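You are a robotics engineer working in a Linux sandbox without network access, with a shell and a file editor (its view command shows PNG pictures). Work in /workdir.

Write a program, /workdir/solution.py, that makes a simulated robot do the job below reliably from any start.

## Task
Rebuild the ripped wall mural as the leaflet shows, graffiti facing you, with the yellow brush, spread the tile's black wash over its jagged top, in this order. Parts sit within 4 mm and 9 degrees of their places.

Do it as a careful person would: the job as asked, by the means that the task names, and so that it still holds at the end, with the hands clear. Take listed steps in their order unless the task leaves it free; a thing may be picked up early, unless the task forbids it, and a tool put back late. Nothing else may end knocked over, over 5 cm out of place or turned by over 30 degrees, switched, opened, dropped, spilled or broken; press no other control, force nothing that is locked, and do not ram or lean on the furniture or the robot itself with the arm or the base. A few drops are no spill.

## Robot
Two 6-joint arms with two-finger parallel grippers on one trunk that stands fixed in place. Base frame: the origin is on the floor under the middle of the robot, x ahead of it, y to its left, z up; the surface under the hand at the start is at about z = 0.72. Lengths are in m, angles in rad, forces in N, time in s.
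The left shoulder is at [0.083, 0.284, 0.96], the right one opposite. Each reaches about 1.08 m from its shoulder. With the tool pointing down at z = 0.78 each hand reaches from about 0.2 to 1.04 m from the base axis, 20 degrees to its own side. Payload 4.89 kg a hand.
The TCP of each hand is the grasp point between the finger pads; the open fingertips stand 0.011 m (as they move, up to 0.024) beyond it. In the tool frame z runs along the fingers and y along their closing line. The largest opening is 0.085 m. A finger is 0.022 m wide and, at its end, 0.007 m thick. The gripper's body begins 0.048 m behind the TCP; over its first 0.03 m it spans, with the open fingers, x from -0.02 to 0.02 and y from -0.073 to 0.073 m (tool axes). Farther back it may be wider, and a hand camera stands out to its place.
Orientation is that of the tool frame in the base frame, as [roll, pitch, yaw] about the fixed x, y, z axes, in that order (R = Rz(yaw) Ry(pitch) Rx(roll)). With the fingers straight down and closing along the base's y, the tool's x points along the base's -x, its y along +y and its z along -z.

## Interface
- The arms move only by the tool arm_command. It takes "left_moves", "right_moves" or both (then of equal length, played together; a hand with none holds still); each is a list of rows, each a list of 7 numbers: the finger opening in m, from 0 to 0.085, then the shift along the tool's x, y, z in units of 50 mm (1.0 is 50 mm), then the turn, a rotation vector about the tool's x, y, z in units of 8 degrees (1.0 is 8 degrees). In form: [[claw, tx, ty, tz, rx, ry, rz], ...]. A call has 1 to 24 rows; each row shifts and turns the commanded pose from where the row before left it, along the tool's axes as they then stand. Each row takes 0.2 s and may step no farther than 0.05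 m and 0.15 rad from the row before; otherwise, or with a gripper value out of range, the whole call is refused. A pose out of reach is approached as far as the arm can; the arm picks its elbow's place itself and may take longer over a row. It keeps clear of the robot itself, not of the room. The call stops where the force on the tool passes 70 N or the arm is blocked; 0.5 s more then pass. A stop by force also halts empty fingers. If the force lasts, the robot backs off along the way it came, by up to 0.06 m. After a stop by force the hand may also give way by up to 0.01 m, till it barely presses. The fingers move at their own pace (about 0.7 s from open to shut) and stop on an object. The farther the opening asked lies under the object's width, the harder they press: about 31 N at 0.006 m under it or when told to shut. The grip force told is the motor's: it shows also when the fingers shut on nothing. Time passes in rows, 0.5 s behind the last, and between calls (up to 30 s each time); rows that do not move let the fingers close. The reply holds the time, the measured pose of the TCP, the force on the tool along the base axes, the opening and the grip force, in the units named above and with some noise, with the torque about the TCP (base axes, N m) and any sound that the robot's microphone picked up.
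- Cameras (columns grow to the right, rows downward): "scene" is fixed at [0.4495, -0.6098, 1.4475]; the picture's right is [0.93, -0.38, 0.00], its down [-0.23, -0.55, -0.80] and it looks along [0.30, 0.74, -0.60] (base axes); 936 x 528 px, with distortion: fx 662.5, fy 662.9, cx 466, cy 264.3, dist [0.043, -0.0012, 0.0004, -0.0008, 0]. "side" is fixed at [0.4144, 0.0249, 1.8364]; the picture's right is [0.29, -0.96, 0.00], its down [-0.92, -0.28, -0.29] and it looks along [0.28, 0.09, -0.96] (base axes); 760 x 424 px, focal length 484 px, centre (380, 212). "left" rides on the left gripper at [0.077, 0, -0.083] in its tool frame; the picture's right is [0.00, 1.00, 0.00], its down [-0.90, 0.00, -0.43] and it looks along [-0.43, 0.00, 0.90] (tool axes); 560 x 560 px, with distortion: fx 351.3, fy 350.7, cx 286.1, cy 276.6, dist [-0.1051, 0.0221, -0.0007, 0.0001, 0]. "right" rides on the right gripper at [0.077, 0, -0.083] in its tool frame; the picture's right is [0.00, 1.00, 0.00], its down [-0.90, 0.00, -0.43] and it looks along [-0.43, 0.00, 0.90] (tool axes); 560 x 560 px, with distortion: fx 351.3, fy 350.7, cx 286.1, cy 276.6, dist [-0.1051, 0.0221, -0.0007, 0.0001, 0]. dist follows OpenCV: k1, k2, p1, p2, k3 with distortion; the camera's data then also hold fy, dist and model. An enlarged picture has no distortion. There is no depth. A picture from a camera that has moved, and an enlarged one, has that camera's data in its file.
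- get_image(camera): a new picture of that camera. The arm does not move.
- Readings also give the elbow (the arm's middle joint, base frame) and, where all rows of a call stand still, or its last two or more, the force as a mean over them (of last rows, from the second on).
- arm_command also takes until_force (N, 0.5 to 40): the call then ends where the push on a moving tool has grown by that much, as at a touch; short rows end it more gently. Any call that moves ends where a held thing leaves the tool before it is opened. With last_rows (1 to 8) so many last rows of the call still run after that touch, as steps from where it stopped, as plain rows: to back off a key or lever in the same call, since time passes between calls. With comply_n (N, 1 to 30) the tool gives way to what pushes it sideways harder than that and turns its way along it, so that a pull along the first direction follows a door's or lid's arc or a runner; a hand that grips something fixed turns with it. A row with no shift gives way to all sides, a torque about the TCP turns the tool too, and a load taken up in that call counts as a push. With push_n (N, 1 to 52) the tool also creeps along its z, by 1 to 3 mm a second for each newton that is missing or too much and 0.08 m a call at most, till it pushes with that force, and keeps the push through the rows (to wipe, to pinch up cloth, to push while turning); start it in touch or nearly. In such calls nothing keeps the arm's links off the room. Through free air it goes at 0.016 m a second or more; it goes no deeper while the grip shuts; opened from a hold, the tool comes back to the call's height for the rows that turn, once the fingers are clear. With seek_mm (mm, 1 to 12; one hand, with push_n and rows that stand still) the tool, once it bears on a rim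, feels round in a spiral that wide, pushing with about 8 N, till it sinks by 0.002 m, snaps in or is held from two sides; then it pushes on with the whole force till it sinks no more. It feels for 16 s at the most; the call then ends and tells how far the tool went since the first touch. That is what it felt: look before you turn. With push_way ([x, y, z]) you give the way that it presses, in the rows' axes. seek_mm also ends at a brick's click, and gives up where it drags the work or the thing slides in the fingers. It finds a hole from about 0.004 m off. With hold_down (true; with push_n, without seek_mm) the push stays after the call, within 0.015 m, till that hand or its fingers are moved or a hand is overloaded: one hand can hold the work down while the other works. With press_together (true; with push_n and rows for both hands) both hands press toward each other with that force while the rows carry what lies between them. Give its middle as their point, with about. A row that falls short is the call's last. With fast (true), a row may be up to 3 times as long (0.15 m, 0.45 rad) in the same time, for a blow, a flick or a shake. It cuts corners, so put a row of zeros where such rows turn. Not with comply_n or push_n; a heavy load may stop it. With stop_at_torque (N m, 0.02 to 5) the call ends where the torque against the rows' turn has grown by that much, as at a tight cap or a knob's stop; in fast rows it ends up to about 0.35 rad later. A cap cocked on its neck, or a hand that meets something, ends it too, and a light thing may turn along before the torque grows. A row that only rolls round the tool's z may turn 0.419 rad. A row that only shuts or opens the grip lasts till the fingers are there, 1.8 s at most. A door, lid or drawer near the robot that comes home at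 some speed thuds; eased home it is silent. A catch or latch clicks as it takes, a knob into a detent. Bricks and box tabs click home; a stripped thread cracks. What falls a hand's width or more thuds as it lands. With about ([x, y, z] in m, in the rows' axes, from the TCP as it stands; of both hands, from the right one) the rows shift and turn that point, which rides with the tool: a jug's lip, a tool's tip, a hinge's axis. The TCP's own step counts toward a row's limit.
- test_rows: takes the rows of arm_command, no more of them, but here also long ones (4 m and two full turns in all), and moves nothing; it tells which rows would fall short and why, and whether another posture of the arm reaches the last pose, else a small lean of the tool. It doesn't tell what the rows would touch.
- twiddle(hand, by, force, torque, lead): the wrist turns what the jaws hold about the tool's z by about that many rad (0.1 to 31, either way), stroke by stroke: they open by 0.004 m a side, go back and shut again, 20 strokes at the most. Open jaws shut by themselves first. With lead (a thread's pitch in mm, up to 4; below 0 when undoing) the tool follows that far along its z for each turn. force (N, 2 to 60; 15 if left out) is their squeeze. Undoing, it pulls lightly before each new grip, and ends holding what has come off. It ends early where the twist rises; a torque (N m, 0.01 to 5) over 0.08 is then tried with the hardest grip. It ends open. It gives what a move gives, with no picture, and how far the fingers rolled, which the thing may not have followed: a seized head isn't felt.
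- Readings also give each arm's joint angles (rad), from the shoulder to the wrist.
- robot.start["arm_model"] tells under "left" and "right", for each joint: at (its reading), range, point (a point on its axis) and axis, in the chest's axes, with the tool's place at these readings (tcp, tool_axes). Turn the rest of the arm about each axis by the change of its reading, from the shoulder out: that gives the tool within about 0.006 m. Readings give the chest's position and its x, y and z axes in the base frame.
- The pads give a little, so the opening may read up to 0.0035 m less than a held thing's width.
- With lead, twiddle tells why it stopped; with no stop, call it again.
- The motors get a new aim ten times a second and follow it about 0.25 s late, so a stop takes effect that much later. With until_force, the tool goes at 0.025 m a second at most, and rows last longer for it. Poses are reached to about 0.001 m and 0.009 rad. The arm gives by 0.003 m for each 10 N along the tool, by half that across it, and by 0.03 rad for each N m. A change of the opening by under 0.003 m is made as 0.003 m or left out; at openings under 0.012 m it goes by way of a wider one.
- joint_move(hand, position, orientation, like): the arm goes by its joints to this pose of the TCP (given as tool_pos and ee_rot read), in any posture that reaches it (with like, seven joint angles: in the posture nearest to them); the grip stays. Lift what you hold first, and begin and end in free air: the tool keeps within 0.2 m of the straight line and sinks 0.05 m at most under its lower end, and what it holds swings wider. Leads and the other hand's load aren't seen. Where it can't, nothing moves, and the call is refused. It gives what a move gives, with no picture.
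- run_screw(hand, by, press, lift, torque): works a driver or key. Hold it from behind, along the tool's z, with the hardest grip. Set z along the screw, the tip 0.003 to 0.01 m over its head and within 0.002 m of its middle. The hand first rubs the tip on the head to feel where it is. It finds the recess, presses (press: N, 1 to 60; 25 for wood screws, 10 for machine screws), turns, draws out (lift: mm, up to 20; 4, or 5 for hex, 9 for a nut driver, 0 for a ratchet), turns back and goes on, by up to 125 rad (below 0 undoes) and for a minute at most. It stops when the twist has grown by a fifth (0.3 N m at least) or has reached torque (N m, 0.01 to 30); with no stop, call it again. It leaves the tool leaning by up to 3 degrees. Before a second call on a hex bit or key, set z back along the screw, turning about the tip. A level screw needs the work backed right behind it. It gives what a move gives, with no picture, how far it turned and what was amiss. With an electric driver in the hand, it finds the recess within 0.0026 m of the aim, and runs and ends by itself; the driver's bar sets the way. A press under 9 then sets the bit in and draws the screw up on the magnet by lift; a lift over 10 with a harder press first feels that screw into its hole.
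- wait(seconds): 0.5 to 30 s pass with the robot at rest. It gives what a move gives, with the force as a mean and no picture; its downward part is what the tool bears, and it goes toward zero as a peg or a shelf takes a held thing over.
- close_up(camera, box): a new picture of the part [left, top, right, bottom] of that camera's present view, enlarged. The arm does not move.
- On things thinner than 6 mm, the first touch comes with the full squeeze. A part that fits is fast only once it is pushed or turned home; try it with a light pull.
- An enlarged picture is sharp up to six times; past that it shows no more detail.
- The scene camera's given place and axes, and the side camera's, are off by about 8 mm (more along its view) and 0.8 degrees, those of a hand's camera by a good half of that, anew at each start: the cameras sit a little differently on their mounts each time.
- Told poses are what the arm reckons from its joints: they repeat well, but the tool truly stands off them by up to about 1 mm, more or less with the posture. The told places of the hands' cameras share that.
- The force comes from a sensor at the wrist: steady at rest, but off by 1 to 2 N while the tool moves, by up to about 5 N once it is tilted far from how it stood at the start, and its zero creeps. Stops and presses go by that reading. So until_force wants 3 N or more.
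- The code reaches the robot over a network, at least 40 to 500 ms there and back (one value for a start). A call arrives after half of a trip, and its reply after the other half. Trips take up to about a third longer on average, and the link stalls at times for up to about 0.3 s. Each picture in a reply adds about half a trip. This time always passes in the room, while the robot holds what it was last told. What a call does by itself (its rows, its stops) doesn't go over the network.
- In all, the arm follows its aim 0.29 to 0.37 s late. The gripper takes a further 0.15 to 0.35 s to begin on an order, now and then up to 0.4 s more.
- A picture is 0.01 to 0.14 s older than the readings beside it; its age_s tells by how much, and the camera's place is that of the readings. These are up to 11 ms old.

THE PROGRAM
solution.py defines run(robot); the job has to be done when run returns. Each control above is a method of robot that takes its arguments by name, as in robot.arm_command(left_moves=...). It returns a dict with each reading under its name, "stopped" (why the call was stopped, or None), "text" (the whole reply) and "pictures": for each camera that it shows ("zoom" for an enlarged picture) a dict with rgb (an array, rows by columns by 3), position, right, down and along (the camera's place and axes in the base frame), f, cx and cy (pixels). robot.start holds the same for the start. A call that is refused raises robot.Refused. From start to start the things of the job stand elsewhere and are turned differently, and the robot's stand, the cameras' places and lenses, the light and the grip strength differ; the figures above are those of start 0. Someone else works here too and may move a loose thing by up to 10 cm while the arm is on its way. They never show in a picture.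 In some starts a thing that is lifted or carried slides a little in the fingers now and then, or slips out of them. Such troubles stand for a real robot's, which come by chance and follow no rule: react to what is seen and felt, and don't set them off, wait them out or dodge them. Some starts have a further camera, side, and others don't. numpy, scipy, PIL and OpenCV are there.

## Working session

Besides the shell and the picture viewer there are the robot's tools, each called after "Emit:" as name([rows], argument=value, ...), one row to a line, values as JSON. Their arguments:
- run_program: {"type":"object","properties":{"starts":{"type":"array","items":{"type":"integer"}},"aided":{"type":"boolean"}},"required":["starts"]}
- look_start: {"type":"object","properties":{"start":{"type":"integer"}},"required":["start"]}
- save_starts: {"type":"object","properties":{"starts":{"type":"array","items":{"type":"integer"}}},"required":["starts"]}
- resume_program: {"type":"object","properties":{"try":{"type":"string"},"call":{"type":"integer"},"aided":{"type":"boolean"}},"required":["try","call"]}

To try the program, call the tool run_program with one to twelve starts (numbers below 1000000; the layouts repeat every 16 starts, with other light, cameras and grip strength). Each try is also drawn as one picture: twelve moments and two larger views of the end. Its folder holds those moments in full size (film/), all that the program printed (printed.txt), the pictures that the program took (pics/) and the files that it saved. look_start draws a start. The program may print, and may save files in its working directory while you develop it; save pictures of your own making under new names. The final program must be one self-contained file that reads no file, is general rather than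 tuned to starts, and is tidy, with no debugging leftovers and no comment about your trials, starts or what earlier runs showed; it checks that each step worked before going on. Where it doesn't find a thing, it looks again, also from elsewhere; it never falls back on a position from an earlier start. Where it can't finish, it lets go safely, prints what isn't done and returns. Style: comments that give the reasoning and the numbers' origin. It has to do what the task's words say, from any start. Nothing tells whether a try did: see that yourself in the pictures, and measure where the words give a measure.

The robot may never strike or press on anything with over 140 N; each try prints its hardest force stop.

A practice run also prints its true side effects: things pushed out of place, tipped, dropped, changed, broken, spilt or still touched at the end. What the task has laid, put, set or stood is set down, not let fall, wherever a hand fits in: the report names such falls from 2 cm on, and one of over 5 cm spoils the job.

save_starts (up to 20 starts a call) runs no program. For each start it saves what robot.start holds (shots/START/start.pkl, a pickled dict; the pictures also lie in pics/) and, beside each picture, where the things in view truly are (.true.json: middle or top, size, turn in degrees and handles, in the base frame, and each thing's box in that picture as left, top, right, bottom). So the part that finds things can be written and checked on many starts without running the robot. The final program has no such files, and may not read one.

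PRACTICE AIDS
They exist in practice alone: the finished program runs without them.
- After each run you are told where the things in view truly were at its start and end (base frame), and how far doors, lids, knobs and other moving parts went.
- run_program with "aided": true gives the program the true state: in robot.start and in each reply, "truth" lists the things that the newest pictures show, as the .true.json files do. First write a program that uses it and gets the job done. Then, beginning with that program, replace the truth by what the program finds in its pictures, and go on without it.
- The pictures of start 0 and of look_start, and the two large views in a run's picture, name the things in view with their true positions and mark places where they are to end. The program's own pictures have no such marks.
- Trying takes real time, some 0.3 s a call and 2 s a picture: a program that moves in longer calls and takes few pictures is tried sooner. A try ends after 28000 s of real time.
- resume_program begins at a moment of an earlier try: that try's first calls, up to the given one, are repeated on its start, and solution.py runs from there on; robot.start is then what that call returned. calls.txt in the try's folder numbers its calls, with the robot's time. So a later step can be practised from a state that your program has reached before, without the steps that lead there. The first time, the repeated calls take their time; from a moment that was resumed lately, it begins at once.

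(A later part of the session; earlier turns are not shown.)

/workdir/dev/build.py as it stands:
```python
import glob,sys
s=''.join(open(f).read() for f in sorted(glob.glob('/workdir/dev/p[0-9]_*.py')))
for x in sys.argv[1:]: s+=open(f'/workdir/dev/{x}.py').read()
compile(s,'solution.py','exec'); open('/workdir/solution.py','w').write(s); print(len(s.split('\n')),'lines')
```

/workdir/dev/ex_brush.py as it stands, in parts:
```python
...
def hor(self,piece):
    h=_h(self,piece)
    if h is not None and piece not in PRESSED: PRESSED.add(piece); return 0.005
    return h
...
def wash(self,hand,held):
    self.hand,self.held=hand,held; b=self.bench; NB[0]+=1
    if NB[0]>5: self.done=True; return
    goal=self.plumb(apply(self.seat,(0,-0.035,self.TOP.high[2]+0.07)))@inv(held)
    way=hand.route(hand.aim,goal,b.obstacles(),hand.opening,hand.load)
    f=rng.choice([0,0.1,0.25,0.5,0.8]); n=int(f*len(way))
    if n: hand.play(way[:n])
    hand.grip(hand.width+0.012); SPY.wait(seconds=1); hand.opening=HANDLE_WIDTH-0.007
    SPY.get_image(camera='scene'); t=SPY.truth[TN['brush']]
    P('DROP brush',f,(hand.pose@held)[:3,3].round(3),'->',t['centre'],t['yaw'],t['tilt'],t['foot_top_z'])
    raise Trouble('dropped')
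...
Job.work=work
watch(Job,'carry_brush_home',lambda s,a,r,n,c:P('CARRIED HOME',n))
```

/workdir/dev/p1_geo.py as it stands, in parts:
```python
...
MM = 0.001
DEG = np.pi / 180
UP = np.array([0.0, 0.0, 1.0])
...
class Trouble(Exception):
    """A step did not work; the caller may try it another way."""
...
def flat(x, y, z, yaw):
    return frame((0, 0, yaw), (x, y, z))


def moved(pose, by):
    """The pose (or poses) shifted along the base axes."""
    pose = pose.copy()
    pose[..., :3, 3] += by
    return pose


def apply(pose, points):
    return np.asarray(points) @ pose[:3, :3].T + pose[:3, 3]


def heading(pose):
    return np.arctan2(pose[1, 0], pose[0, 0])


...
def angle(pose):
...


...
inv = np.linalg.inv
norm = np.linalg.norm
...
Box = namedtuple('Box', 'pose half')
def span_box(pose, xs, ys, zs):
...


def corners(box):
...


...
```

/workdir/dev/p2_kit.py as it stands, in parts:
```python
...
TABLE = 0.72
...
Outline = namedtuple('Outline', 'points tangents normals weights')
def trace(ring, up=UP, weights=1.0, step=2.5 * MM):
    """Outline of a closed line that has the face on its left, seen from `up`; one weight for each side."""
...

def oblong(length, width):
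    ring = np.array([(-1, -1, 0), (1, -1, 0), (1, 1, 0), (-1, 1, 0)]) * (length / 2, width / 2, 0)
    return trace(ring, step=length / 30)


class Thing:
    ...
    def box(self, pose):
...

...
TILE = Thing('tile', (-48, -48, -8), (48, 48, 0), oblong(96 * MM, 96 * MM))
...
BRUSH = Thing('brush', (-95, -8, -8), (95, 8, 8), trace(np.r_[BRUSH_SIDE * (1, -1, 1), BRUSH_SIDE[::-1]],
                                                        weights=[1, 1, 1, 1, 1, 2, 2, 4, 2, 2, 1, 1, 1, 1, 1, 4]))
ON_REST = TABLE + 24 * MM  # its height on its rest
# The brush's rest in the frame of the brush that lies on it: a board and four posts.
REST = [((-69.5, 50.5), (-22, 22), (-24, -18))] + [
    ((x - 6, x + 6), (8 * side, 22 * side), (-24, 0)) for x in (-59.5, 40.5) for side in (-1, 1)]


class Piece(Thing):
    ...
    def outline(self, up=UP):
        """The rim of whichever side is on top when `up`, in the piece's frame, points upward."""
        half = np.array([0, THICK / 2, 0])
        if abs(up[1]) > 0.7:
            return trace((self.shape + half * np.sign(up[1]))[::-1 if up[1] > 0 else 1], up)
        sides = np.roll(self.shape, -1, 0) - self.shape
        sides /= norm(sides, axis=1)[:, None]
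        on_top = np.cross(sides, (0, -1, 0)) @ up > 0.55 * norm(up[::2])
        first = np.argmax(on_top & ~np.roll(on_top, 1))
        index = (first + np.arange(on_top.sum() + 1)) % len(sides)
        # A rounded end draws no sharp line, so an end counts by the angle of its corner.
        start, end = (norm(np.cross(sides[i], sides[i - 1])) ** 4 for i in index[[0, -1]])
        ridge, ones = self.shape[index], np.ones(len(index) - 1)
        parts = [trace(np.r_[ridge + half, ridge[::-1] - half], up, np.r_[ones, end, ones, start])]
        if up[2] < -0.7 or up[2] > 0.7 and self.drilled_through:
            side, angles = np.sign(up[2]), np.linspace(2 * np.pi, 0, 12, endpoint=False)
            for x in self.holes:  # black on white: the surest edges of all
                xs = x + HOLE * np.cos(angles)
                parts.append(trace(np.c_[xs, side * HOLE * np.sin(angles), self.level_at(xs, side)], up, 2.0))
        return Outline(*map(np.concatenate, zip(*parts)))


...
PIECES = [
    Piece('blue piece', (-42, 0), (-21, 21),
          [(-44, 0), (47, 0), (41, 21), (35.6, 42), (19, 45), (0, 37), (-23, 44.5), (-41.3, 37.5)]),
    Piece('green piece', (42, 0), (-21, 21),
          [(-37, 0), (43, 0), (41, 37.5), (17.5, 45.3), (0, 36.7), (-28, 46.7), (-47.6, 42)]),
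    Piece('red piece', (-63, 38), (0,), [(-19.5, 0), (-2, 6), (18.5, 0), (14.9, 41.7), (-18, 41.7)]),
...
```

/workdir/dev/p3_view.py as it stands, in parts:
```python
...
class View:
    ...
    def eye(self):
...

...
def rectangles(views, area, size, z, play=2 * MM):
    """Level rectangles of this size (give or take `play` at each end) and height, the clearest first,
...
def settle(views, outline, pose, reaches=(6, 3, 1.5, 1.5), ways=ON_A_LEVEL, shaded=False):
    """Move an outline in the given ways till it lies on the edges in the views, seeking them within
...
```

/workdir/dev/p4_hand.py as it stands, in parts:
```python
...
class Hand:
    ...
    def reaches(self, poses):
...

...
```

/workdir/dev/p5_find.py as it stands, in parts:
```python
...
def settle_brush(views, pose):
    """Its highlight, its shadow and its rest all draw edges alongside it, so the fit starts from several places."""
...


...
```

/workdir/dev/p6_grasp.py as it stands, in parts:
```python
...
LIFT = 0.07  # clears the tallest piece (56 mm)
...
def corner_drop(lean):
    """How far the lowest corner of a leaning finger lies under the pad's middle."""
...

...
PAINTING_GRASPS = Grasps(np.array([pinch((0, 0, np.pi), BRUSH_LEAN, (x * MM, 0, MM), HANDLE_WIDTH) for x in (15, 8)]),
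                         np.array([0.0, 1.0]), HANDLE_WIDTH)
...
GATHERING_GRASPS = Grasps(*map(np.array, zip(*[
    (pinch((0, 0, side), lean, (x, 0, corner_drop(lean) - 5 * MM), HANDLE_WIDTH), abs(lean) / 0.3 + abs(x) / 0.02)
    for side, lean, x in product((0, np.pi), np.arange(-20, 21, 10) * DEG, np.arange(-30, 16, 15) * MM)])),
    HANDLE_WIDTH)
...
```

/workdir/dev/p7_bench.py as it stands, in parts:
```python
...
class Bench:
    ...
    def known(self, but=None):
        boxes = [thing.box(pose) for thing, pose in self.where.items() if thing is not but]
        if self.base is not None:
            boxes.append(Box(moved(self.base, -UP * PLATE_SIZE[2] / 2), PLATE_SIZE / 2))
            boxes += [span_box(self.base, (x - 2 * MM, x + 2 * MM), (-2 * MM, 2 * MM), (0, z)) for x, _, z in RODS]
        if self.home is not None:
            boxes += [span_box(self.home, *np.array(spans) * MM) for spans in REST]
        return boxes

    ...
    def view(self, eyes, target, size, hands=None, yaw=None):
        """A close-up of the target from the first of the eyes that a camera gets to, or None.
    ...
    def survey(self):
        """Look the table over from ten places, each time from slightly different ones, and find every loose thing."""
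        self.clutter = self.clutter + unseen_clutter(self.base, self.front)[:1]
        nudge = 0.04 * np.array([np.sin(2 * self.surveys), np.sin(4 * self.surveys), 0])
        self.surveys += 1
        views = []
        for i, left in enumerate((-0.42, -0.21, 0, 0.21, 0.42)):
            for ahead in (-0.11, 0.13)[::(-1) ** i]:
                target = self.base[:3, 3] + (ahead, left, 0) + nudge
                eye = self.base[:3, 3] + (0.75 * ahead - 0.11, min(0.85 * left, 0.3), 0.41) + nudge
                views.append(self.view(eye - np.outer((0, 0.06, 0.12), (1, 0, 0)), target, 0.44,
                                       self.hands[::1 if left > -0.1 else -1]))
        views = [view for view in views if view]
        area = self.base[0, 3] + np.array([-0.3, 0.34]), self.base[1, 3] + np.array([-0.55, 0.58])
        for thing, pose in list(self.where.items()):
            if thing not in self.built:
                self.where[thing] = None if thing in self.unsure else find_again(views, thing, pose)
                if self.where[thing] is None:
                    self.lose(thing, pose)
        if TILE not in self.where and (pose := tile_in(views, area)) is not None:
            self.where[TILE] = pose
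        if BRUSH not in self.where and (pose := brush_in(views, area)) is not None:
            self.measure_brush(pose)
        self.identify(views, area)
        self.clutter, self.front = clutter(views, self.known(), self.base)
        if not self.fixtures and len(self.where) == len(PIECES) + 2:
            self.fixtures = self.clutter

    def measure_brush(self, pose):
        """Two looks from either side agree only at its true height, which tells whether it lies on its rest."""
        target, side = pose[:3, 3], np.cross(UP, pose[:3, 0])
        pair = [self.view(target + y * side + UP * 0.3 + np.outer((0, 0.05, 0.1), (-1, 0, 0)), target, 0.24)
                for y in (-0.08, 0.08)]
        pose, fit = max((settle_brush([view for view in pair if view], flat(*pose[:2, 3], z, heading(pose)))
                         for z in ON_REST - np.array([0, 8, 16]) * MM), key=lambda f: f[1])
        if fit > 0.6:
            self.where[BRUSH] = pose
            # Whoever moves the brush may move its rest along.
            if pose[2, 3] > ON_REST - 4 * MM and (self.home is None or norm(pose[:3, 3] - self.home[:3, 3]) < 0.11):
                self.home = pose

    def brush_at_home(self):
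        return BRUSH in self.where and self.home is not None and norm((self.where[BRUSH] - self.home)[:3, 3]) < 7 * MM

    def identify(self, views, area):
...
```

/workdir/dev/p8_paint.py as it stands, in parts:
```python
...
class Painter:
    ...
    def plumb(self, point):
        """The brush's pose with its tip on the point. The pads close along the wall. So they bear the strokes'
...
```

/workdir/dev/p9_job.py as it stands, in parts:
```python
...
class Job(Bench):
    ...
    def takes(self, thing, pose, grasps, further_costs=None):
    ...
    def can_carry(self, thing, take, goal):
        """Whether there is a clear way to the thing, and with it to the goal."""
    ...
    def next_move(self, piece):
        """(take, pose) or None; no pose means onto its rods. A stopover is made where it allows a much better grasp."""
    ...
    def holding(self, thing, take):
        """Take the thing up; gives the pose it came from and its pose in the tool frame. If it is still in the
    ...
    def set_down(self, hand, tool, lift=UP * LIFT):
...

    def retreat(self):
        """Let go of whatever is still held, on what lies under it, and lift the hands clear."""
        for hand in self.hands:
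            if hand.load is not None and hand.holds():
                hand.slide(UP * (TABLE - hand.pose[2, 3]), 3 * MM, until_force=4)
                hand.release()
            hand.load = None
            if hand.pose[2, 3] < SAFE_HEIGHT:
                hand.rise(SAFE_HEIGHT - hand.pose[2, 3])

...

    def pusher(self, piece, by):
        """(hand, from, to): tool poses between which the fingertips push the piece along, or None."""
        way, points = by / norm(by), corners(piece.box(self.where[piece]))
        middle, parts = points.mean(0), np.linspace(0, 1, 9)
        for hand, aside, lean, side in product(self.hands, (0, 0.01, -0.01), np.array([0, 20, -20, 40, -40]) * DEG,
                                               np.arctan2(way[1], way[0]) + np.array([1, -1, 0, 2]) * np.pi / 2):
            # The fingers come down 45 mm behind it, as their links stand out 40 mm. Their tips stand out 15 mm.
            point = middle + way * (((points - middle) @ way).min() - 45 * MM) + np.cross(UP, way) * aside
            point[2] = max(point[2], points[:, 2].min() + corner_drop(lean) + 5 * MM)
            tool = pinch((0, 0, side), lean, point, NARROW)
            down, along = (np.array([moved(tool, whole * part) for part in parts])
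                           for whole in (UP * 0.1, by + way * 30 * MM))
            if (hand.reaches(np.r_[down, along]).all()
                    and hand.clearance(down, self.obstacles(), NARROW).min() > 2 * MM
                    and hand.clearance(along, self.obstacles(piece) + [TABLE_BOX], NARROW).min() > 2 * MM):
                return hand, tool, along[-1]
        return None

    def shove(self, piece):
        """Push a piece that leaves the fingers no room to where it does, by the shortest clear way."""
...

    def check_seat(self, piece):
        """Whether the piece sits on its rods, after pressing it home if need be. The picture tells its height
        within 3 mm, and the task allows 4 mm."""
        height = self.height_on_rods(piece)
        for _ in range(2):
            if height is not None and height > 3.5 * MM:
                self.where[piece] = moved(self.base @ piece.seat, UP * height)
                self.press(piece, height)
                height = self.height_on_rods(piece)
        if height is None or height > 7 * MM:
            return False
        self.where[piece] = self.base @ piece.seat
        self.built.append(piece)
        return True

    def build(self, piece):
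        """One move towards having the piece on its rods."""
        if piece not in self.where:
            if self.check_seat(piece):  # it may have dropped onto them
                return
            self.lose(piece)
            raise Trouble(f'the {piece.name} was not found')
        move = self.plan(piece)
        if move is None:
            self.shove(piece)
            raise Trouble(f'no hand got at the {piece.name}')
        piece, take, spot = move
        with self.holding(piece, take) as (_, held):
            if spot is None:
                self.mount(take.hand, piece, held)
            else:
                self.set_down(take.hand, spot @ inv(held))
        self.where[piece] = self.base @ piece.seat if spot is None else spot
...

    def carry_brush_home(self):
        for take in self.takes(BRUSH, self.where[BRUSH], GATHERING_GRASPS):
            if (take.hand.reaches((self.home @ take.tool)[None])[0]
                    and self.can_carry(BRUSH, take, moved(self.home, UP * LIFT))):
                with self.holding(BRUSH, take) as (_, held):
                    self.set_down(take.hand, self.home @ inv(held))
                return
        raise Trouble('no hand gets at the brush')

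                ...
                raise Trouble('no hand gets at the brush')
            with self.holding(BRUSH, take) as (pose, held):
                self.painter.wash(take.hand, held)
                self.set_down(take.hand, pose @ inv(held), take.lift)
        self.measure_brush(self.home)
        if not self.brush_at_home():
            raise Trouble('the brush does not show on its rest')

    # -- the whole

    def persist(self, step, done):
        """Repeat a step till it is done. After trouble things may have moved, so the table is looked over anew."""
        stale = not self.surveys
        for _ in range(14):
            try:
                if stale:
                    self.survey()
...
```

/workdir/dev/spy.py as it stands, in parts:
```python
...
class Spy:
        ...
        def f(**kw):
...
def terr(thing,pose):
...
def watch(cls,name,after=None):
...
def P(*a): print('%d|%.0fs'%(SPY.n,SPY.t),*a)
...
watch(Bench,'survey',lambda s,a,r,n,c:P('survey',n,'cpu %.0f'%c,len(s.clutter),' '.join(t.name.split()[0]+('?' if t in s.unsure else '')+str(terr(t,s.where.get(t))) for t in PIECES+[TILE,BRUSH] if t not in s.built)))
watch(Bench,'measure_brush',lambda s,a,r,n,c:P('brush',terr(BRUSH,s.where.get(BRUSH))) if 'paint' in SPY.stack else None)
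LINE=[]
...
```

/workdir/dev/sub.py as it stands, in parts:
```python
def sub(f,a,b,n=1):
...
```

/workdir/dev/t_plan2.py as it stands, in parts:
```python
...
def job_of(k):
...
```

```bash
cd /workdir/dev && python3 - <<'E'
from sub import sub
sub('p2_kit.py','''REST = [((-69.5, 50.5), (-22, 22), (-24, -18))] + [
    ((x - 6, x + 6), (8 * side, 22 * side), (-24, 0)) for x in (-59.5, 40.5) for side in (-1, 1)]
''','''REST = [span_box(np.eye(4), *np.array(spans) * MM) for spans in [((-69.5, 50.5), (-22, 22), (-24, -18))] + [
    ((x - 6, x + 6), (8 * side, 22 * side), (-24, 0)) for x in (-59.5, 40.5) for side in (-1, 1)]]
REST_RIM = joined([trace(corners(box)[[1, 5, 7, 3]], weights=weight) for box, weight in zip(REST, (0.5, 1, 1, 1, 1))])
''')
sub('p2_kit.py','''def oblong(''','''def joined(outlines):
    return Outline(*map(np.concatenate, zip(*outlines)))


def oblong(''')
sub('p2_kit.py','return Outline(*map(np.concatenate, zip(*parts)))','return joined(parts)')
sub('p7_bench.py','boxes += [span_box(self.home, *np.array(spans) * MM) for spans in REST]','boxes += [Box(self.home @ box.pose, box.half) for box in REST]')
sub('p7_bench.py','''            self.measure_brush(pose)
        self.identify''','''            self.measure_brush(pose)
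        if BRUSH in self.where and not self.brush_at_home():
            boards = rectangles(views, area, 2 * REST[0].half[:2], TABLE + 2 * REST[0].half[2])[:20]
            self.note_rest(views, [spot @ inv(REST[0].pose) for _, spot in boards])
        self.identify''')
sub('p7_bench.py','''            # Whoever moves the brush may move its rest along.
            if pose[2, 3] > ON_REST - 4 * MM and (self.home is None or norm(pose[:3, 3] - self.home[:3, 3]) < 0.11):
                self.home = pose

    def brush_at_home(self):
        return BRUSH in self.where and self.home is not None and norm((self.where[BRUSH] - self.home)[:3, 3]) < 7 * MM
''','''            self.note_rest(pair, [pose])

    def note_rest(self, views, spots):
        """The rest is loose too, so it is placed by its own rim, which fits by over 0.6; other edges stay under 0.5.
        Its ends look alike, so it keeps the direction it had, which at first is the brush's."""
        pose, fit = max((settle(views, REST_RIM, flat(*spot[:2, 3], ON_REST, heading(spot)), shaded=True)
                         for spot in spots), key=lambda f: f[1], default=(None, 0))
        if fit > 0.55:
            before = self.where[BRUSH] if self.home is None else self.home
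            self.home = pose if pose[:3, 0] @ before[:3, 0] > 0 else pose @ flat(2 * REST[0].pose[0, 3], 0, 0, np.pi)

    def brush_at_home(self):
        """Between the posts the brush has 3 mm of play to either side, which turns it by under 4 degrees."""
        if BRUSH not in self.where or self.home is None:
            return False
        off = inv(self.home) @ self.where[BRUSH]
        return norm(off[:3, 3]) < 8 * MM and angle(off) < 5 * DEG
''')
sub('p7_bench.py','''        pair = [self.view(target + y * side + UP * 0.3 + np.outer((0, 0.05, 0.1), (-1, 0, 0)), target, 0.24)
                for y in (-0.08, 0.08)]
        pose, fit = max((settle_brush([view for view in pair if view], flat(*pose[:2, 3], z, heading(pose)))
''','''        eyes = target + UP * 0.3 - np.outer((0, 0.05, 0.1), (1, 0, 0))
        pair = [view for y in (-0.08, 0.08) if (view := self.view(eyes + y * side, target, 0.24))]
        pose, fit = max((settle_brush(pair, flat(*pose[:2, 3], z, heading(pose)))
''')
s=open('p9_job.py').read()
a=s.index('    def pusher('); b=s.index('    def check_seat')
blk=s[a:b].replace('piece','thing')
blk=blk.replace('def shove(self, thing):','def shove(self, thing, next_move):').replace('if self.next_move(thing) is None:','if next_move(thing) is None:')
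blk=blk.replace('''        for hand, aside, lean, side in product(self.hands, (0, 0.01, -0.01), np.array([0, 20, -20, 40, -40]) * DEG,
                                               np.arctan2(way[1], way[0]) + np.array([1, -1, 0, 2]) * np.pi / 2):
''','''        for aside, hand, lean, side in product(np.array([0, 5, -5, 10, -10]) * MM, self.hands,
                                               np.array([0, 20, -20, 40, -40]) * DEG,
                                               np.arctan2(way[1], way[0]) + np.array([1, -1, 0, 2]) * np.pi / 2):
''').replace('corner_drop(lean) + 5 * MM','corner_drop(lean) + 3 * MM')
s=s[:a]+s[b:]
s=s.replace('    def retreat(self):',blk+'    def retreat(self):')
s=s.replace('self.shove(piece)','self.shove(piece, self.next_move)')
a=s.index('    def carry_brush_home'); b=s.index('    # -- the whole')
s=s[:a]+'''    def gathering(self, brush):
        """A take with which the brush gets onto its rest, or None."""
        return next((take for take in self.takes(brush, self.where[brush], GATHERING_GRASPS)
                     if take.hand.reaches((self.home @ take.tool)[None])[0]
                     and self.can_carry(brush, take, moved(self.home, UP * LIFT))), None)

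    def paint(self):
        """One move towards having the top washed and the brush back on its rest."""
        if BRUSH not in self.where or self.home is None or TILE not in self.where and not self.painter.done:
            raise Trouble('the brush, its rest or the tile was not found')
        take = None
        if self.brush_at_home() and not self.painter.done:
            over = self.painter.plumb(apply(self.where[TILE], UP * 0.1))
            take = next((take for take in self.takes(BRUSH, self.where[BRUSH], PAINTING_GRASPS)
                         if self.can_carry(BRUSH, take, over)), None)
        if take:
            with self.holding(BRUSH, take) as (pose, held):
                self.painter.wash(take.hand, held)
                self.set_down(take.hand, pose @ inv(held), take.lift)
        elif take := self.gathering(BRUSH):
            with self.holding(BRUSH, take) as (_, held):
                self.set_down(take.hand, self.home @ inv(held))
        else:
            self.shove(BRUSH, self.gathering)
            raise Trouble('no hand got at the brush')
        self.measure_brush(self.home)
        if not self.brush_at_home():
            raise Trouble('the brush does not show on its rest')

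'''+s[b:]
open('p9_job.py','w').write(s)
sub('ex_brush.py',"watch(Job,'carry_brush_home',lambda s,a,r,n,c:P('CARRIED HOME',n))","watch(Job,'gathering',lambda s,a,r,n,c:'shove' in ' '.join(SPY.stack) or P('GATHER',r and (r.hand.side,round(r.cost,1),r.tool[:3,3].round(3))))")
sub('ex_brush.py',"if h is not None and piece not in PRESSED:","if False:")
sub('spy.py',"lambda s,a,r,n,c:P('brush',terr(BRUSH,s.where.get(BRUSH))) if","lambda s,a,r,n,c:P('brush',terr(BRUSH,s.where.get(BRUSH)),'off home',BRUSH in s.where and s.home is not None and ((inv(s.home)@s.where[BRUSH])[:3,3]*1000).round(1)) if")
E
cat > t_shove2.py <<'E'
from t_plan2 import *
class Done(Exception): pass
for k in range(16):
  for x,y,z,yaw in ((0,-53,-12,0),(40,-54,-12,181),(-20,-30,8,0),(10,54,-12,0)):
    j=job_of(k); j.built=list(PIECES)
    for q in j.built: j.where[q]=j.base@q.seat
    j.where[BRUSH]=j.base@flat(x*MM,y*MM,z*MM,yaw*DEG); out=[]
    def go(hand,goal): out.append((hand.side,(apply(inv(j.base),goal[:3,3])*1000).round())); raise Done
    pu=j.pusher
    def pusher(piece,by): j.by=by; return pu(piece,by)
    j.pusher=pusher; j.go=go; t0=time.process_time(); m=j.gathering(BRUSH)
    if m is None:
        try: j.shove(BRUSH,j.gathering); out.append('NO SHOVE')
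        except Done: out.append((j.by*1000).round())
    print(k,(x,y),*out,m and round(m.cost,1),'%.0fs'%(time.process_time()-t0),end=' | ',flush=True)
  print()
E
cd .. && timeout 550 python3 dev/t_shove2.py
```

```text
0 (0, -53) ('left', array([-140.,  -63.,  108.])) [  -0. -130.    0.] None 5s | 0 (40, -54) ('left', array([-100.,  -64.,  108.])) [ -0. -80.   0.] None 3s | 0 (-20, -30) ('left', array([120., -40., 130.])) [ 0. 80.  0.] None 3s | 0 (10, 54) NO SHOVE None 4s | 
1 (0, -53) ('left', array([-140.,  -63.,  108.])) [  -0. -130.    0.] None 5s | 1 (40, -54) ('left', array([-100.,  -64.,  108.])) [ -0. -80.   0.] None 2s | 1 (-20, -30) ('left', array([120., -40., 130.])) [ 0. 80.  0.] None 2s | 1 (10, 54) NO SHOVE None 4s | 
2 (0, -53) ('left', array([-140.,  -63.,  108.])) [  -0. -130.    0.] None 4s | 2 (40, -54) ('left', array([-100.,  -64.,  108.])) [ -0. -80.   0.] None 2s | 2 (-20, -30) ('left', array([120., -40., 130.])) [ 0. 80.  0.] None 3s | 2 (10, 54) NO SHOVE None 4s | 
3 (0, -53) ('left', array([-140.,  -63.,  108.])) [  -0. -130.    0.] None 4s | 3 (40, -54) ('left', array([-100.,  -64.,  108.])) [ -0. -80.   0.] None 2s | 3 (-20, -30) ('left', array([120., -40., 130.])) [ 0. 80.  0.] None 2s | 3 (10, 54) NO SHOVE None 4s | 
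4 (0, -53) ('left', array([-140.,  -63.,  108.])) [  -0. -130.    0.] None 4s | 4 (40, -54) ('left', array([-100.,  -64.,  108.])) [ -0. -80.   0.] None 2s | 4 (-20, -30) ('left', array([120., -40., 130.])) [ 0. 80.  0.] None 2s | 4 (10, 54) NO SHOVE None 4s | 
5 (0, -53) ('left', array([-140.,  -63.,  108.])) [   0. -130.    0.] None 5s | 5 (40, -54) ('left', array([-100.,  -64.,  108.])) [  0. -80.   0.] None 2s | 5 (-20, -30) ('left', array([120., -40., 130.])) [-0. 80.  0.] None 3s | 5 (10, 54) NO SHOVE None 4s | 
6 (0, -53) ('left', array([-140.,  -63.,  108.])) [  -0. -130.    0.] None 4s | 6 (40, -54) ('left', array([-100.,  -64.,  108.])) [ -0. -80.   0.] None 2s | 6 (-20, -30) ('left', array([120., -40., 130.])) [ 0. 80.  0.] None 3s | 6 (10, 54) NO SHOVE None 4s | 
7 (0, -53) ('left', array([-140.,  -63.,  108.])) [  -0. -130.    0.] None 5s | 7 (40, -54) ('left', array([-100.,  -64.,  108.])) [ -0. -80.   0.] None 3s | 7 (-20, -30) ('left', array([120., -40., 130.])) [ 0. 80.  0.] None 3s | 7 (10, 54) NO SHOVE None 4s | 
8 (0, -53) NO SHOVE None 4s | 8 (40, -54) ('left', array([-100.,  -59.,  108.])) [   0. -130.    0.] None 2s | 8 (-20, -30) ('left', array([120., -40., 130.])) [-0. 80.  0.] None 2s | 8 (10, 54) NO SHOVE None 3s | 
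9 (0, -53) ('left', array([-140.,  -63.,  108.])) [   0. -130.    0.] None 4s | 9 (40, -54) ('left', array([-100.,  -59.,  108.])) [  0. -80.   0.] None 1s | 9 (-20, -30) ('left', array([120., -40., 130.])) [-0. 80.  0.] None 3s | 9 (10, 54) NO SHOVE None 5s | 
10 (0, -53) ('left', array([-140.,  -63.,  108.])) [  -0. -130.    0.] None 4s | 10 (40, -54) ('left', array([-100.,  -64.,  108.])) [ -0. -80.   0.] None 3s | 10 (-20, -30) ('left', array([120., -40., 130.])) [ 0. 80.  0.] None 3s | 10 (10, 54) ('right', array([150.,  64., 108.])) [  0. 130.   0.] None 5s | 
11 (0, -53) ('left', array([-140.,  -63.,  108.])) [   0. -130.    0.] None 4s | 11 (40, -54) ('left', array([-100.,  -64.,  108.])) [  0. -80.   0.] None 2s | 11 (-20, -30) ('left', array([120., -40., 130.])) [-0. 80.  0.] None 2s | 11 (10, 54) NO SHOVE None 4s | 
12 (0, -53) ('left', array([-140.,  -63.,  108.])) [   0. -130.    0.] None 4s | 12 (40, -54) ('left', array([-100.,  -64.,  108.])) [  0. -80.   0.] None 2s | 12 (-20, -30) ('left', array([120., -40., 130.])) [-0. 80.  0.] None 2s | 12 (10, 54) NO SHOVE None 4s | 
13 (0, -53) ('left', array([-140.,  -63.,  108.])) [  -0. -130.    0.] None 5s | 13 (40, -54) ('left', array([-100.,  -59.,  108.])) [ -0. -80.   0.] None 2s | 13 (-20, -30) ('left', array([120., -40., 130.])) [ 0. 80.  0.] None 3s | 13 (10, 54) ('left', array([-130.,   64.,  108.])) [  -0. -130.    0.] None 5s | 
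14 (0, -53) ('left', array([-140.,  -63.,  108.])) [   0. -130.    0.] None 3s | 14 (40, -54) ('left', array([-100.,  -59.,  108.])) [  0. -80.   0.] None 1s | 14 (-20, -30) ('left', array([120., -40., 130.])) [-0. 80.  0.] None 2s | 14 (10, 54) NO SHOVE None 4s | 
15 (0, -53) ('left', array([-140.,  -63.,  108.])) [   0. -130.    0.] None 4s | 15 (40, -54) ('left', array([-100.,  -59.,  108.])) [  0. -80.   0.] None 2s | 15 (-20, -30) ('left', array([120., -40., 130.])) [-0. 80.  0.] None 2s | 15 (10, 54) NO SHOVE None 4s | 
```

```bash
cd /workdir && sed -i 's/f=rng.choice(\[0,0.1,0.25,0.5,0.8\])/f=[0.1,0.25,0.18,0.35,0.05][NB[0]-1]/' dev/ex_brush.py && python3 dev/build.py spy ex_brush
```

```text
1957 lines
```

Emit:
run_program(starts=[1,10,13], aided=true)

```text
start 1: the program ran to its end; ended at 1099 s after 583 calls; force stops 0; side effects: wash brush on the floor; picture: runs/028_start1/film.png
truly, at the start (base frame, m): blue wall piece middle [0.805, -0.185, 0.743], turned -2.0 degrees; green wall piece middle [0.742, 0.169, 0.744], turned -125.0 degrees; red wall piece middle [0.731, -0.051, 0.741], turned -111.0 degrees; purple wall piece middle [0.659, 0.211, 0.741], turned -175.0 degrees; yellow wall piece middle [0.871, 0.213, 0.741], turned 47.0 degrees; small wall piece middle [0.828, -0.246, 0.736], turned -52.0 degrees; jagged wall top middle [0.825, 0.362, 0.748], turned 85.0 degrees; yellow brush middle [0.628, 0.052, 0.744], turned -72.0 degrees; wash tile middle [0.65, -0.25, 0.724], turned -87.0 degrees; mould plate middle [0.71, -0.392, 0.75], turned -90.0 degrees; brush rest middle [0.625, 0.061, 0.732], turned -72.0 degrees; mould plate middle [0.71, -0.436, 0.75], turned -90.0 degrees
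truly, at the end (base frame, m): blue wall piece middle [0.82, 0.061, 0.763], turned -90.0 degrees; green wall piece middle [0.821, -0.019, 0.764], turned -90.0 degrees; red wall piece middle [0.82, 0.084, 0.799], turned -90.0 degrees; purple wall piece middle [0.819, -0.042, 0.799], turned -90.0 degrees; yellow wall piece middle [0.82, 0.021, 0.799], turned -89.0 degrees; small wall piece middle [0.82, -0.042, 0.836], turned -90.0 degrees; jagged wall top middle [0.82, 0.039, 0.848], turned 90.0 degrees; yellow brush middle [0.385, 0.379, 0.007], turned -61.0 degrees; mould plate middle [0.71, -0.48, 0.75], turned -90.0 degrees; mould plate middle [0.71, -0.524, 0.75], turned -90.0 degrees; mould plate middle [0.71, -0.436, 0.75], turned -90.0 degrees; mould plate middle [0.71, -0.568, 0.75], turned -90.0 degrees
ean30 hover [1.6 0.1 0.0|-0.1] n7 mount n8 | h 1 [0.8 -0.2 0.0|-0.0]
132|294s green r c1.9 lean20 hover [-0.0 0.5 0.0|0.1] n6 mount n8 | h 1 [1.4 -1.2 0.0|-0.0]
154|338s red l c1.1 lean-0 hover [-0.6 0.4 0.0|-0.4] n8 mount n7 | h 0 [1.0 -0.2 0.0|-0.0]
173|377s purple l c0.0 lean-0 hover [-0.3 -0.1 0.0|0.4] n5 mount n7 | h 0 [1.4 0.8 0.0|-0.0]
192|418s yellow l c0.0 lean-0 hover [-0.6 0.1 0.0|-0.5] n5 mount n7 | h 1 [0.9 -0.2 0.0|-1.0]
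215|461s small r c0.6 lean-0 hover [1.2 -0.2 0.0|-0.1] n9 mount n7 | h 1 [0.4 -0.2 0.0|-0.0]
237|503s jagged l c0.0 lean-0 hover [0.0 0.0 0.0|-0.0] n8 mount n7 | h 1 [-0.2 -0.2 0.0|-0.0]
    248 ['paint'] ['heard: thud']
249|523s DROP brush 0.1 [0.638 0.051 0.824] -> [0.384, 0.379, 0.007] -61.0 173 [-0.005, 0.02]
the brush is not in the fingers any more; looking again
276|566s survey 25 cpu 3 207 tile[-0.3 0.0 4.0|90.3] brushNone
the brush, its rest or the tile was not found; looking again
300|605s survey 24 cpu 4 181 tile[-0.2 0.2 4.0|90.2] brushNone
the brush, its rest or the tile was not found; looking again
324|649s survey 24 cpu 4 176 tile[0.1 0.7 4.0|90.2] brushNone
the brush, its rest or the tile was not found; looking again
349|690s survey 25 cpu 3 182 tile[-0.5 0.2 4.0|90.3] brushNone
the brush, its rest or the tile was not found; looking again
373|731s survey 24 cpu 4 183 tile[-0.1 0.1 4.0|90.1] brushNone
the brush, its rest or the tile was not found; looking again
398|776s survey 25 cpu 4 175 tile[0.1 0.9 4.0|90.3] brushNone
the brush, its rest or the tile was not found; looking again
430|834s survey 32 cpu 4 179 tile[-0.4 0.1 4.0|90.3] brushNone
the brush, its rest or the tile was not found; looking again
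453|868s survey 22 cpu 4 172 tile[-0.1 0.1 4.0|90.2] brushNone
the brush, its rest or the tile was not found; looking again
478|913s survey 25 cpu 4 177 tile[0.1 0.8 4.0|90.3] brushNone
the brush, its rest or the tile was not found; looking again
503|954s survey 25 cpu 4 186 tile[-0.1 0.1 4.0|90.3] brushNone
the brush, its rest or the tile was not found; looking again
528|997s survey 25 cpu 4 169 tile[0.1 0.1 4.0|90.1] brushNone
the brush, its rest or the tile was not found; looking again
555|1045s survey 27 cpu 3 174 tile[0.1 0.6 4.0|90.3] brushNone
the brush, its rest or the tile was not found; looking again
581|1090s survey 26 cpu 4 170 tile[-0.3 0.3 4.0|90.2] brushNone
the brush, its rest or the tile was not found; looking again
Gave up, as fourteen attempts were not enough. Not done: the wash.
583|1099s end

start 10: the program ran to its end; ended at 1692 s after 922 calls; force stops 0; side effects: none; picture: runs/028_start10/film.png
truly, at the start (base frame, m): blue wall piece middle [0.872, 0.128, 0.743], turned 83.0 degrees; green wall piece middle [0.716, 0.248, 0.744], turned -82.0 degrees; red wall piece middle [0.644, 0.17, 0.741], turned -36.0 degrees; purple wall piece middle [0.795, 0.254, 0.741], turned 2.0 degrees; yellow wall piece middle [0.642, 0.394, 0.741], turned -81.0 degrees; small wall piece middle [0.717, -0.16, 0.736], turned 25.0 degrees; jagged wall top middle [0.612, 0.277, 0.748], turned 28.0 degrees; yellow brush middle [0.635, -0.001, 0.744], turned -90.0 degrees; brush rest middle [0.635, 0.009, 0.732], turned -90.0 degrees; wash tile middle [0.6, -0.2, 0.724], turned -87.0 degrees; mould plate middle [0.66, -0.342, 0.75], turned -90.0 degrees; mould plate middle [0.66, -0.386, 0.75], turned -90.0 degrees
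truly, at the end (base frame, m): blue wall piece middle [0.77, 0.111, 0.763], turned -90.0 degrees; green wall piece middle [0.769, 0.03, 0.764], turned -90.0 degrees; red wall piece middle [0.77, 0.134, 0.799], turned -90.0 degrees; purple wall piece middle [0.77, 0.008, 0.799], turned -90.0 degrees; yellow wall piece middle [0.769, 0.071, 0.799], turned -90.0 degrees; small wall piece middle [0.77, 0.009, 0.836], turned -90.0 degrees; jagged wall top middle [0.77, 0.089, 0.848], turned 91.0 degrees; yellow brush middle [0.704, 0.032, 0.727], turned -101.0 degrees; mould plate middle [0.66, -0.518, 0.75], turned -90.0 degrees; mould plate middle [0.66, -0.474, 0.75], turned -90.0 degrees; mould plate middle [0.66, -0.43, 0.75], turned -90.0 degrees; mould plate middle [0.66, -0.386, 0.75], turned -90.0 degrees; plate holder middle [0.66, -0.43, 0.727], turned -90.0 degrees; mould plate middle [0.66, -0.342, 0.75], turned -90.0 degrees
ome [ 0.3 -0.3  0. ]
470|848s DROP brush 0.35 [0.666 0.032 0.884] -> [0.696, 0.037, 0.727] -105.0 30 [0.714, 0.74]
the brush is not in the fingers any more; looking again
499|893s survey 27 cpu 5 164 tile[-0.8 -0.3 4.0|-180.0] brushtilt 30/0 d [ 1.  1. -1.]
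499|893s GATHER None
504|912s SHOVE brush 5
no hand got at the brush; looking again
535|961s survey 30 cpu 6 185 tile[-0.8 -0.2 4.0|-179.7] brushtilt 27/0 d [ 0.  0. -1.]
535|961s GATHER None
540|979s SHOVE brush 5
no hand got at the brush; looking again
567|1021s survey 26 cpu 6 183 tile[-1.0 -0.4 4.0|-179.9] brushtilt 27/0 d [ 1.  2. -1.]
567|1021s GATHER None
572|1041s SHOVE brush 5
no hand got at the brush; looking again
601|1087s survey 28 cpu 6 186 tile[-0.8 -0.4 4.0|-180.0] brushtilt 27/0 d [ 0.  1. -1.]
601|1087s GATHER None
606|1106s SHOVE brush 5
no hand got at the brush; looking again
637|1156s survey 30 cpu 6 185 tile[-0.8 0.0 4.0|-179.8] brushtilt 27/0 d [ 1.  1. -1.]
637|1156s GATHER None
642|1176s SHOVE brush 5
no hand got at the brush; looking again
672|1223s survey 29 cpu 6 181 tile[-0.9 -0.4 4.0|-179.8] brushtilt 27/0 d [ 1.  1. -1.]
672|1223s GATHER None
677|1243s SHOVE brush 5
no hand got at the brush; looking again
708|1291s survey 30 cpu 6 175 tile[-0.9 -0.5 4.0|-180.0] brushtilt 9/0 d [ 1.  1. -1.]
708|1291s GATHER None
713|1309s SHOVE brush 5
no hand got at the brush; looking again
743|1356s survey 29 cpu 6 173 tile[-1.0 -0.3 4.0|-179.7] brushtilt 9/0 d [ 1.  2. -1.]
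743|1356s GATHER None
748|1374s SHOVE brush 5
no hand got at the brush; looking again
779|1422s survey 30 cpu 6 177 tile[-0.9 -0.2 4.0|-179.9] brushtilt 9/0 d [ 1.  1. -1.]
779|1422s GATHER None
784|1439s SHOVE brush 5
no hand got at the brush; looking again
813|1484s survey 28 cpu 6 195 tile[-1.1 -0.6 4.0|-179.9] brushtilt 9/0 d [ 1.  1. -1.]
813|1484s GATHER None
818|1501s SHOVE brush 5
no hand got at the brush; looking again
847|1546s survey 28 cpu 6 174 tile[-0.9 -0.2 4.0|-179.7] brushtilt 9/0 d [ 1.  1. -1.]
847|1546s GATHER None
852|1563s SHOVE brush 5
no hand got at the brush; looking again
881|1608s survey 28 cpu 6 190 tile[-1.0 -0.2 4.0|-179.9] brushtilt 9/0 d [ 1.  1. -1.]
881|1608s GATHER None
886|1624s SHOVE brush 5
no hand got at the brush; looking again
915|1669s survey 28 cpu 6 197 tile[-1.1 -0.3 4.0|-179.8] brushtilt 9/0 d [ 1.  2. -1.]
915|1669s GATHER None
920|1687s SHOVE brush 5
no hand got at the brush; looking again
Gave up, as fourteen attempts were not enough. Not done: the wash.
922|1692s end

start 13: the program ran to its end; ended at 1711 s after 793 calls; force stops 0; side effects: none; picture: runs/028_start13/film.png
truly, at the start (base frame, m): blue wall piece middle [0.86, -0.188, 0.743], turned -60.0 degrees; green wall piece middle [0.736, 0.241, 0.744], turned -74.0 degrees; red wall piece middle [0.858, 0.014, 0.741], turned 51.0 degrees; purple wall piece middle [0.834, 0.307, 0.741], turned 8.0 degrees; yellow wall piece middle [0.992, 0.394, 0.741], turned 12.0 degrees; small wall piece middle [0.783, -0.206, 0.736], turned -10.0 degrees; jagged wall top middle [0.624, 0.258, 0.748], turned -46.0 degrees; yellow brush middle [0.624, 0.051, 0.744], turned -99.0 degrees; wash tile middle [0.6, -0.25, 0.724], turned -87.0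 degrees; mould plate middle [0.66, -0.392, 0.75], turned -90.0 degrees; brush rest middle [0.625, 0.061, 0.732], turned -99.0 degrees
truly, at the end (base frame, m): blue wall piece middle [0.771, 0.061, 0.763], turned -90.0 degrees; green wall piece middle [0.77, -0.021, 0.764], turned -91.0 degrees; red wall piece middle [0.771, 0.084, 0.799], turned -90.0 degrees; purple wall piece middle [0.769, -0.043, 0.799], turned -91.0 degrees; yellow wall piece middle [0.77, 0.021, 0.799], turned -90.0 degrees; small wall piece middle [0.771, -0.041, 0.836], turned -103.0 degrees; jagged wall top middle [0.77, 0.041, 0.848], turned 89.0 degrees; yellow brush middle [0.709, 0.042, 0.727], turned -84.0 degrees; mould plate middle [0.66, -0.48, 0.75], turned -90.0 degrees; mould plate middle [0.66, -0.524, 0.75], turned -90.0 degrees; mould plate middle [0.66, -0.436, 0.75], turned -90.0 degrees; mould plate middle [0.66, -0.568, 0.75], turned -90.0 degrees; mould plate middle [0.66, -0.392, 0.75], turned -90.0 degrees; plate holder middle [0.66, -0.48, 0.727], turned -90.0 degrees
17/0 d [-1.  0.  0.] off home [-0.5  0.6  0. ]
286|642s DROP brush 0.25 [0.652 0.051 0.861] -> [0.71, 0.042, 0.727] -85.0 15 [0.715, 0.739]
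the brush is not in the fingers any more; looking again
315|694s survey 27 cpu 6 170 tile[-1.0 0.3 4.0|-179.8] brushtilt 15/0 d [-1.  0. -1.]
315|694s GATHER None
320|714s SHOVE brush 5
no hand got at the brush; looking again
352|772s survey 31 cpu 6 198 tile[-0.8 0.5 4.0|-179.9] brushtilt 9/0 d [-1. -0. -1.]
352|772s GATHER None
357|791s SHOVE brush 5
no hand got at the brush; looking again
386|845s survey 28 cpu 6 186 tile[-0.8 1.0 4.0|-179.8] brushtilt 9/0 d [-1.  0. -1.]
386|845s GATHER None
391|865s SHOVE brush 5
no hand got at the brush; looking again
422|921s survey 30 cpu 5 173 tile[-0.9 0.6 4.0|-179.8] brushtilt 9/0 d [-1.  0. -1.]
422|921s GATHER None
427|942s SHOVE brush 5
no hand got at the brush; looking again
457|996s survey 29 cpu 6 178 tile[-0.7 0.7 4.0|-180.0] brushtilt 9/0 d [-1.  0. -1.]
457|996s GATHER None
462|1017s SHOVE brush 5
no hand got at the brush; looking again
496|1079s survey 33 cpu 6 178 tile[-0.9 0.8 4.0|-179.8] brushtilt 9/0 d [-1.  0. -1.]
496|1079s GATHER None
502|1102s SHOVE brush 6
no hand got at the brush; looking again
538|1166s survey 35 cpu 6 174 tile[-1.0 0.5 4.0|-179.8] brushtilt 9/0 d [-1.  0. -1.]
538|1166s GATHER None
543|1186s SHOVE brush 5
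no hand got at the brush; looking again
580|1253s survey 36 cpu 6 179 tile[-0.7 0.6 4.0|-180.0] brushtilt 9/0 d [-1.  1. -1.]
580|1253s GATHER None
585|1274s SHOVE brush 5
no hand got at the brush; looking again
620|1339s survey 34 cpu 6 183 tile[-0.7 0.8 4.0|-179.8] brushtilt 9/0 d [-1.  0. -1.]
620|1339s GATHER None
626|1362s SHOVE brush 6
no hand got at the brush; looking again
663|1428s survey 36 cpu 6 194 tile[-0.8 0.7 4.0|-179.8] brushtilt 9/0 d [-1.  1. -1.]
663|1428s GATHER None
669|1449s SHOVE brush 6
no hand got at the brush; looking again
703|1510s survey 33 cpu 6 174 tile[-0.6 0.7 4.0|-179.9] brushtilt 9/0 d [-1.  0. -1.]
703|1510s GATHER None
708|1530s SHOVE brush 5
no hand got at the brush; looking again
743|1594s survey 34 cpu 6 179 tile[-0.7 0.8 4.0|-179.9] brushtilt 9/0 d [-1. -0. -1.]
743|1594s GATHER None
749|1616s SHOVE brush 6
no hand got at the brush; looking again
783|1679s survey 33 cpu 6 181 tile[-0.9 0.7 4.0|-179.9] brushtilt 9/0 d [-1.  0. -1.]
783|1679s GATHER None
789|1701s SHOVE brush 6
no hand got at the brush; looking again
Gave up, as fourteen attempts were not enough. Not done: the wash.
793|1711s end
```

```bash
cd /workdir; cut -c1-190 runs/028_start13/printed.txt | head -22; cut -c1-160 runs/028_start10/printed.txt | sed -n 9,34p; python3 - <<'E'
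import json,numpy as np
run='runs/028_start13'
L=json.load(open(run+'/log.json')); last=None
for e in L:
    for t in e['truth'] or []:
        if t['name']=='small wall piece' and (t['yaw'],t['centre'])!=last: last=(t['yaw'],t['centre']); print(e['n'],e['tag'],last)
E
cat dev/calls.py; python3 dev/calls.py runs/028_start13 316 321;  python3 dev/calls.py runs/028_start10 500 505
```

```text
28|71s cal True [0.7703 0.0204] -90.17 [[-2.7, -3.3, -3.1], [-0.9, -1.4, 4.0]] 25 cpu 1
66|168s survey 38 cpu 18 178 blue[0.1 0.4 0.0|0.1] green[-0.2 0.9 0.0|-0.3] red[-0.3 -0.4 0.0|0.5] purple[1.2 -0.1 0.0|-0.1] yellow[0.2 -1.0 0.0|-0.5] small[0.7 0.5 0.0|0.1] jagged[0.2 -1.3 
86|217s blue l c1.7 lean30 hover [1.6 2.0 0.0|0.0] n6 mount n7 | h 2 [1.0 -0.6 0.0|-0.2]
109|272s green r c1.6 lean40 hover [-1.0 0.4 0.0|-0.3] n8 mount n8 | h 0 [-1.4 0.2 0.0|0.8]
130|320s red l c0.5 lean-0 hover [-0.5 -0.8 0.0|0.1] n7 mount n7 | h 1 [0.2 -0.5 -1.0|-0.2]
149|361s purple l c0.0 lean-0 hover [0.3 0.4 0.0|0.1] n5 mount n7 | h 0 [-0.4 1.1 0.0|-0.2]
170|408s yellow l c0.9 lean-10 hover [-0.1 0.6 0.0|-0.4] n6 mount n8 | h 2 [-0.9 0.3 0.0|-0.2]
192|455s small r c0.6 lean-0 hover [0.8 0.9 0.0|-0.1] n8 mount n7 | h 0 [0.6 -0.8 0.0|0.8]
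214|506s jagged l c0.0 lean-0 hover [-0.3 -1.8 0.0|-0.5] n7 mount n8 | h 1 [-1.0 0.4 -1.0|-0.2]
226|528s DROP brush 0.1 [0.631 0.049 0.825] -> [0.614, 0.06, 0.747] -109.0 117 [0.729, 0.765]
the brush is not in the fingers any more; looking again
258|585s survey 30 cpu 6 184 tile[-1.0 0.9 4.0|-179.9] brushtilt 117/0 d [-0.  2.  3.]
258|585s GATHER ('left', np.float64(0.0), array([-0.  ,  0.  ,  0.02]))
274|619s brush tilt 117/0 d [-1.  0.  0.] off home [-0.5  0.6  0. ]
286|642s DROP brush 0.25 [0.652 0.051 0.861] -> [0.71, 0.042, 0.727] -85.0 15 [0.715, 0.739]
the brush is not in the fingers any more; looking again
315|694s survey 27 cpu 6 170 tile[-1.0 0.3 4.0|-179.8] brushtilt 15/0 d [-1.  0. -1.]
315|694s GATHER None
320|714s SHOVE brush 5
no hand got at the brush; looking again
352|772s survey 31 cpu 6 198 tile[-0.8 0.5 4.0|-179.9] brushtilt 9/0 d [-1. -0. -1.]
352|772s GATHER None
204|408s jagged l c0.0 lean-0 hover [0.3 -0.7 0.0|0.4] n5 mount n7 | h 1 [0.8 0.2 0.0|0.1]
216|426s DROP brush 0.1 [0.641 0.003 0.825] -> [0.627, -0.055, 0.743] -98.0 134 [0.713, 0.772]
the brush is not in the fingers any more; looking again
248|478s survey 30 cpu 6 179 tile[-0.7 -0.2 4.0|-179.9] brushtilt 134/0 d [  1. -13.   7.]
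248|478s GATHER ('left', np.float64(2.5), array([-0.03,  0.  ,  0.02]))
265|510s brush tilt 135/0 d [1. 1. 0.] off home [13.7  0.3  0. ]
the brush does not show on its rest; looking again
291|548s survey 25 cpu 3 184 tile[-1.2 -0.3 4.0|-179.8] brushtilt 135/0 d [ 1. -1.  0.]
291|548s GATHER ('left', np.float64(0.0), array([-0.  ,  0.  ,  0.02]))
309|579s brush tilt 135/0 d [1. 0. 0.] off home [-1.5 -0.5  0. ]
321|598s DROP brush 0.25 [0.655 0.023 0.86 ] -> [0.689, 0.021, 0.727] -94.0 19 [0.715, 0.739]
the brush is not in the fingers any more; looking again
352|646s survey 29 cpu 5 165 tile[-1.0 -0.5 4.0|-179.8] brushtilt 19/0 d [ 0.  1. -1.]
352|646s GATHER None
357|664s SHOVE brush 5
no hand got at the brush; looking again
384|708s survey 26 cpu 6 179 tile[-0.7 -0.1 4.0|-179.8] brushtilt 27/0 d [ 0.  2. -1.]
384|708s GATHER ('left', np.float64(1.4), array([0.015, 0.   , 0.02 ]))
400|733s brush tilt 27/0 d [1. 1. 0.] off home [-1.5 -0.7  0. ]
412|753s DROP brush 0.18 [0.642 0.012 0.838] -> [0.64, 0.009, 0.747] -105.0 98 [0.735, 0.76]
the brush is not in the fingers any more; looking again
442|800s survey 28 cpu 6 184 tile[-1.0 -0.2 4.0|-179.8] brushtilt 98/0 d [0. 0. 3.]
442|800s GATHER ('left', np.float64(0.0), array([-0.  ,  0.  ,  0.02]))
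458|827s brush tilt 99/0 d [0. 1. 0.] off home [ 0.3 -0.3  0. ]
470|848s DROP brush 0.35 [0.666 0.032 0.884] -> [0.696, 0.037, 0.727] -105.0 30 [0.714, 0.74]
the brush is not in the fingers any more; looking again
3 find_plate (-10.0, [0.783, -0.206, 0.736])
192 build:small height_on_rods:small view_face:small (-91.0, [0.771, -0.041, 0.836])
325 survey (-102.0, [0.771, -0.041, 0.836])
396 survey (-103.0, [0.771, -0.041, 0.836])
import json,sys,numpy as np
C=json.load(open(sys.argv[1]+'/calls.json'))
for c in C:
    if int(sys.argv[2])<=c['n']<=int(sys.argv[3]):
        r=c['rep']; kw=c['kw']; side='left' if 'left_moves' in kw or kw.get('camera')=='left' else 'right'
        if c['k']=='close_up': print(c['n'],c['tag'],'look',side); continue
        print(c['n'],c['tag'],side[0],len(kw.get(side+'_moves',[])),{k:v for k,v in kw.items() if 'moves' not in k and k!='push_way'} or '',np.round(r[side+'_tool_pos'],4),r[side+'_contact_force'],r[side+'_gripper_width'],r[side+'_grip_force'],(r['stopped'] or '')[:60])
316 paint shove:brush l 18  [ 0.7113 -0.0988  0.8483] [0.9, 0.8, 0.8] 0.0139 0.0 
317 paint shove:brush l 21 {'until_force': 6} [ 0.7106 -0.0987  0.7475] [1.3, 0.6, 0.6] 0.0139 0.1 
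318 paint shove:brush l 24 {'until_force': 8} [ 0.7095 -0.0705  0.7477] [-0.8, -1.9, 1.4] 0.0139 0.0 stopped in row 13 (left hand): the force on the tool changed
319 paint shove:brush l 3  [ 0.7102 -0.0997  0.7471] [1.1, 1.0, 0.8] 0.0139 0.0 
320 paint shove:brush l 5  [ 0.7106 -0.1     0.8477] [1.3, 0.4, 0.7] 0.0144 0.0 
321 retreat l 8  [ 0.7106 -0.1     0.9997] [1.2, 0.3, 0.4] 0.0144 0.1 
500 paint shove:brush l 19  [0.6947 0.1744 0.8476] [0.6, 0.5, 0.4] 0.0144 0.0 
501 paint shove:brush l 20 {'until_force': 6} [0.6951 0.1742 0.7475] [0.2, 0.6, 0.8] 0.0144 0.2 
502 paint shove:brush l 24 {'until_force': 8} [0.6951 0.1044 0.7479] [0.0, 0.3, 0.8] 0.0144 0.1 
503 paint shove:brush l 2  [0.6947 0.1347 0.7477] [0.4, 0.1, 0.1] 0.0144 0.0 
504 paint shove:brush l 5  [0.6951 0.1349 0.8471] [0.4, 0.3, -0.3] 0.0144 0.1 
505 retreat l 8  [0.6948 0.1343 1.0005] [0.8, -0.3, 0.1] 0.0144 0.0 
```

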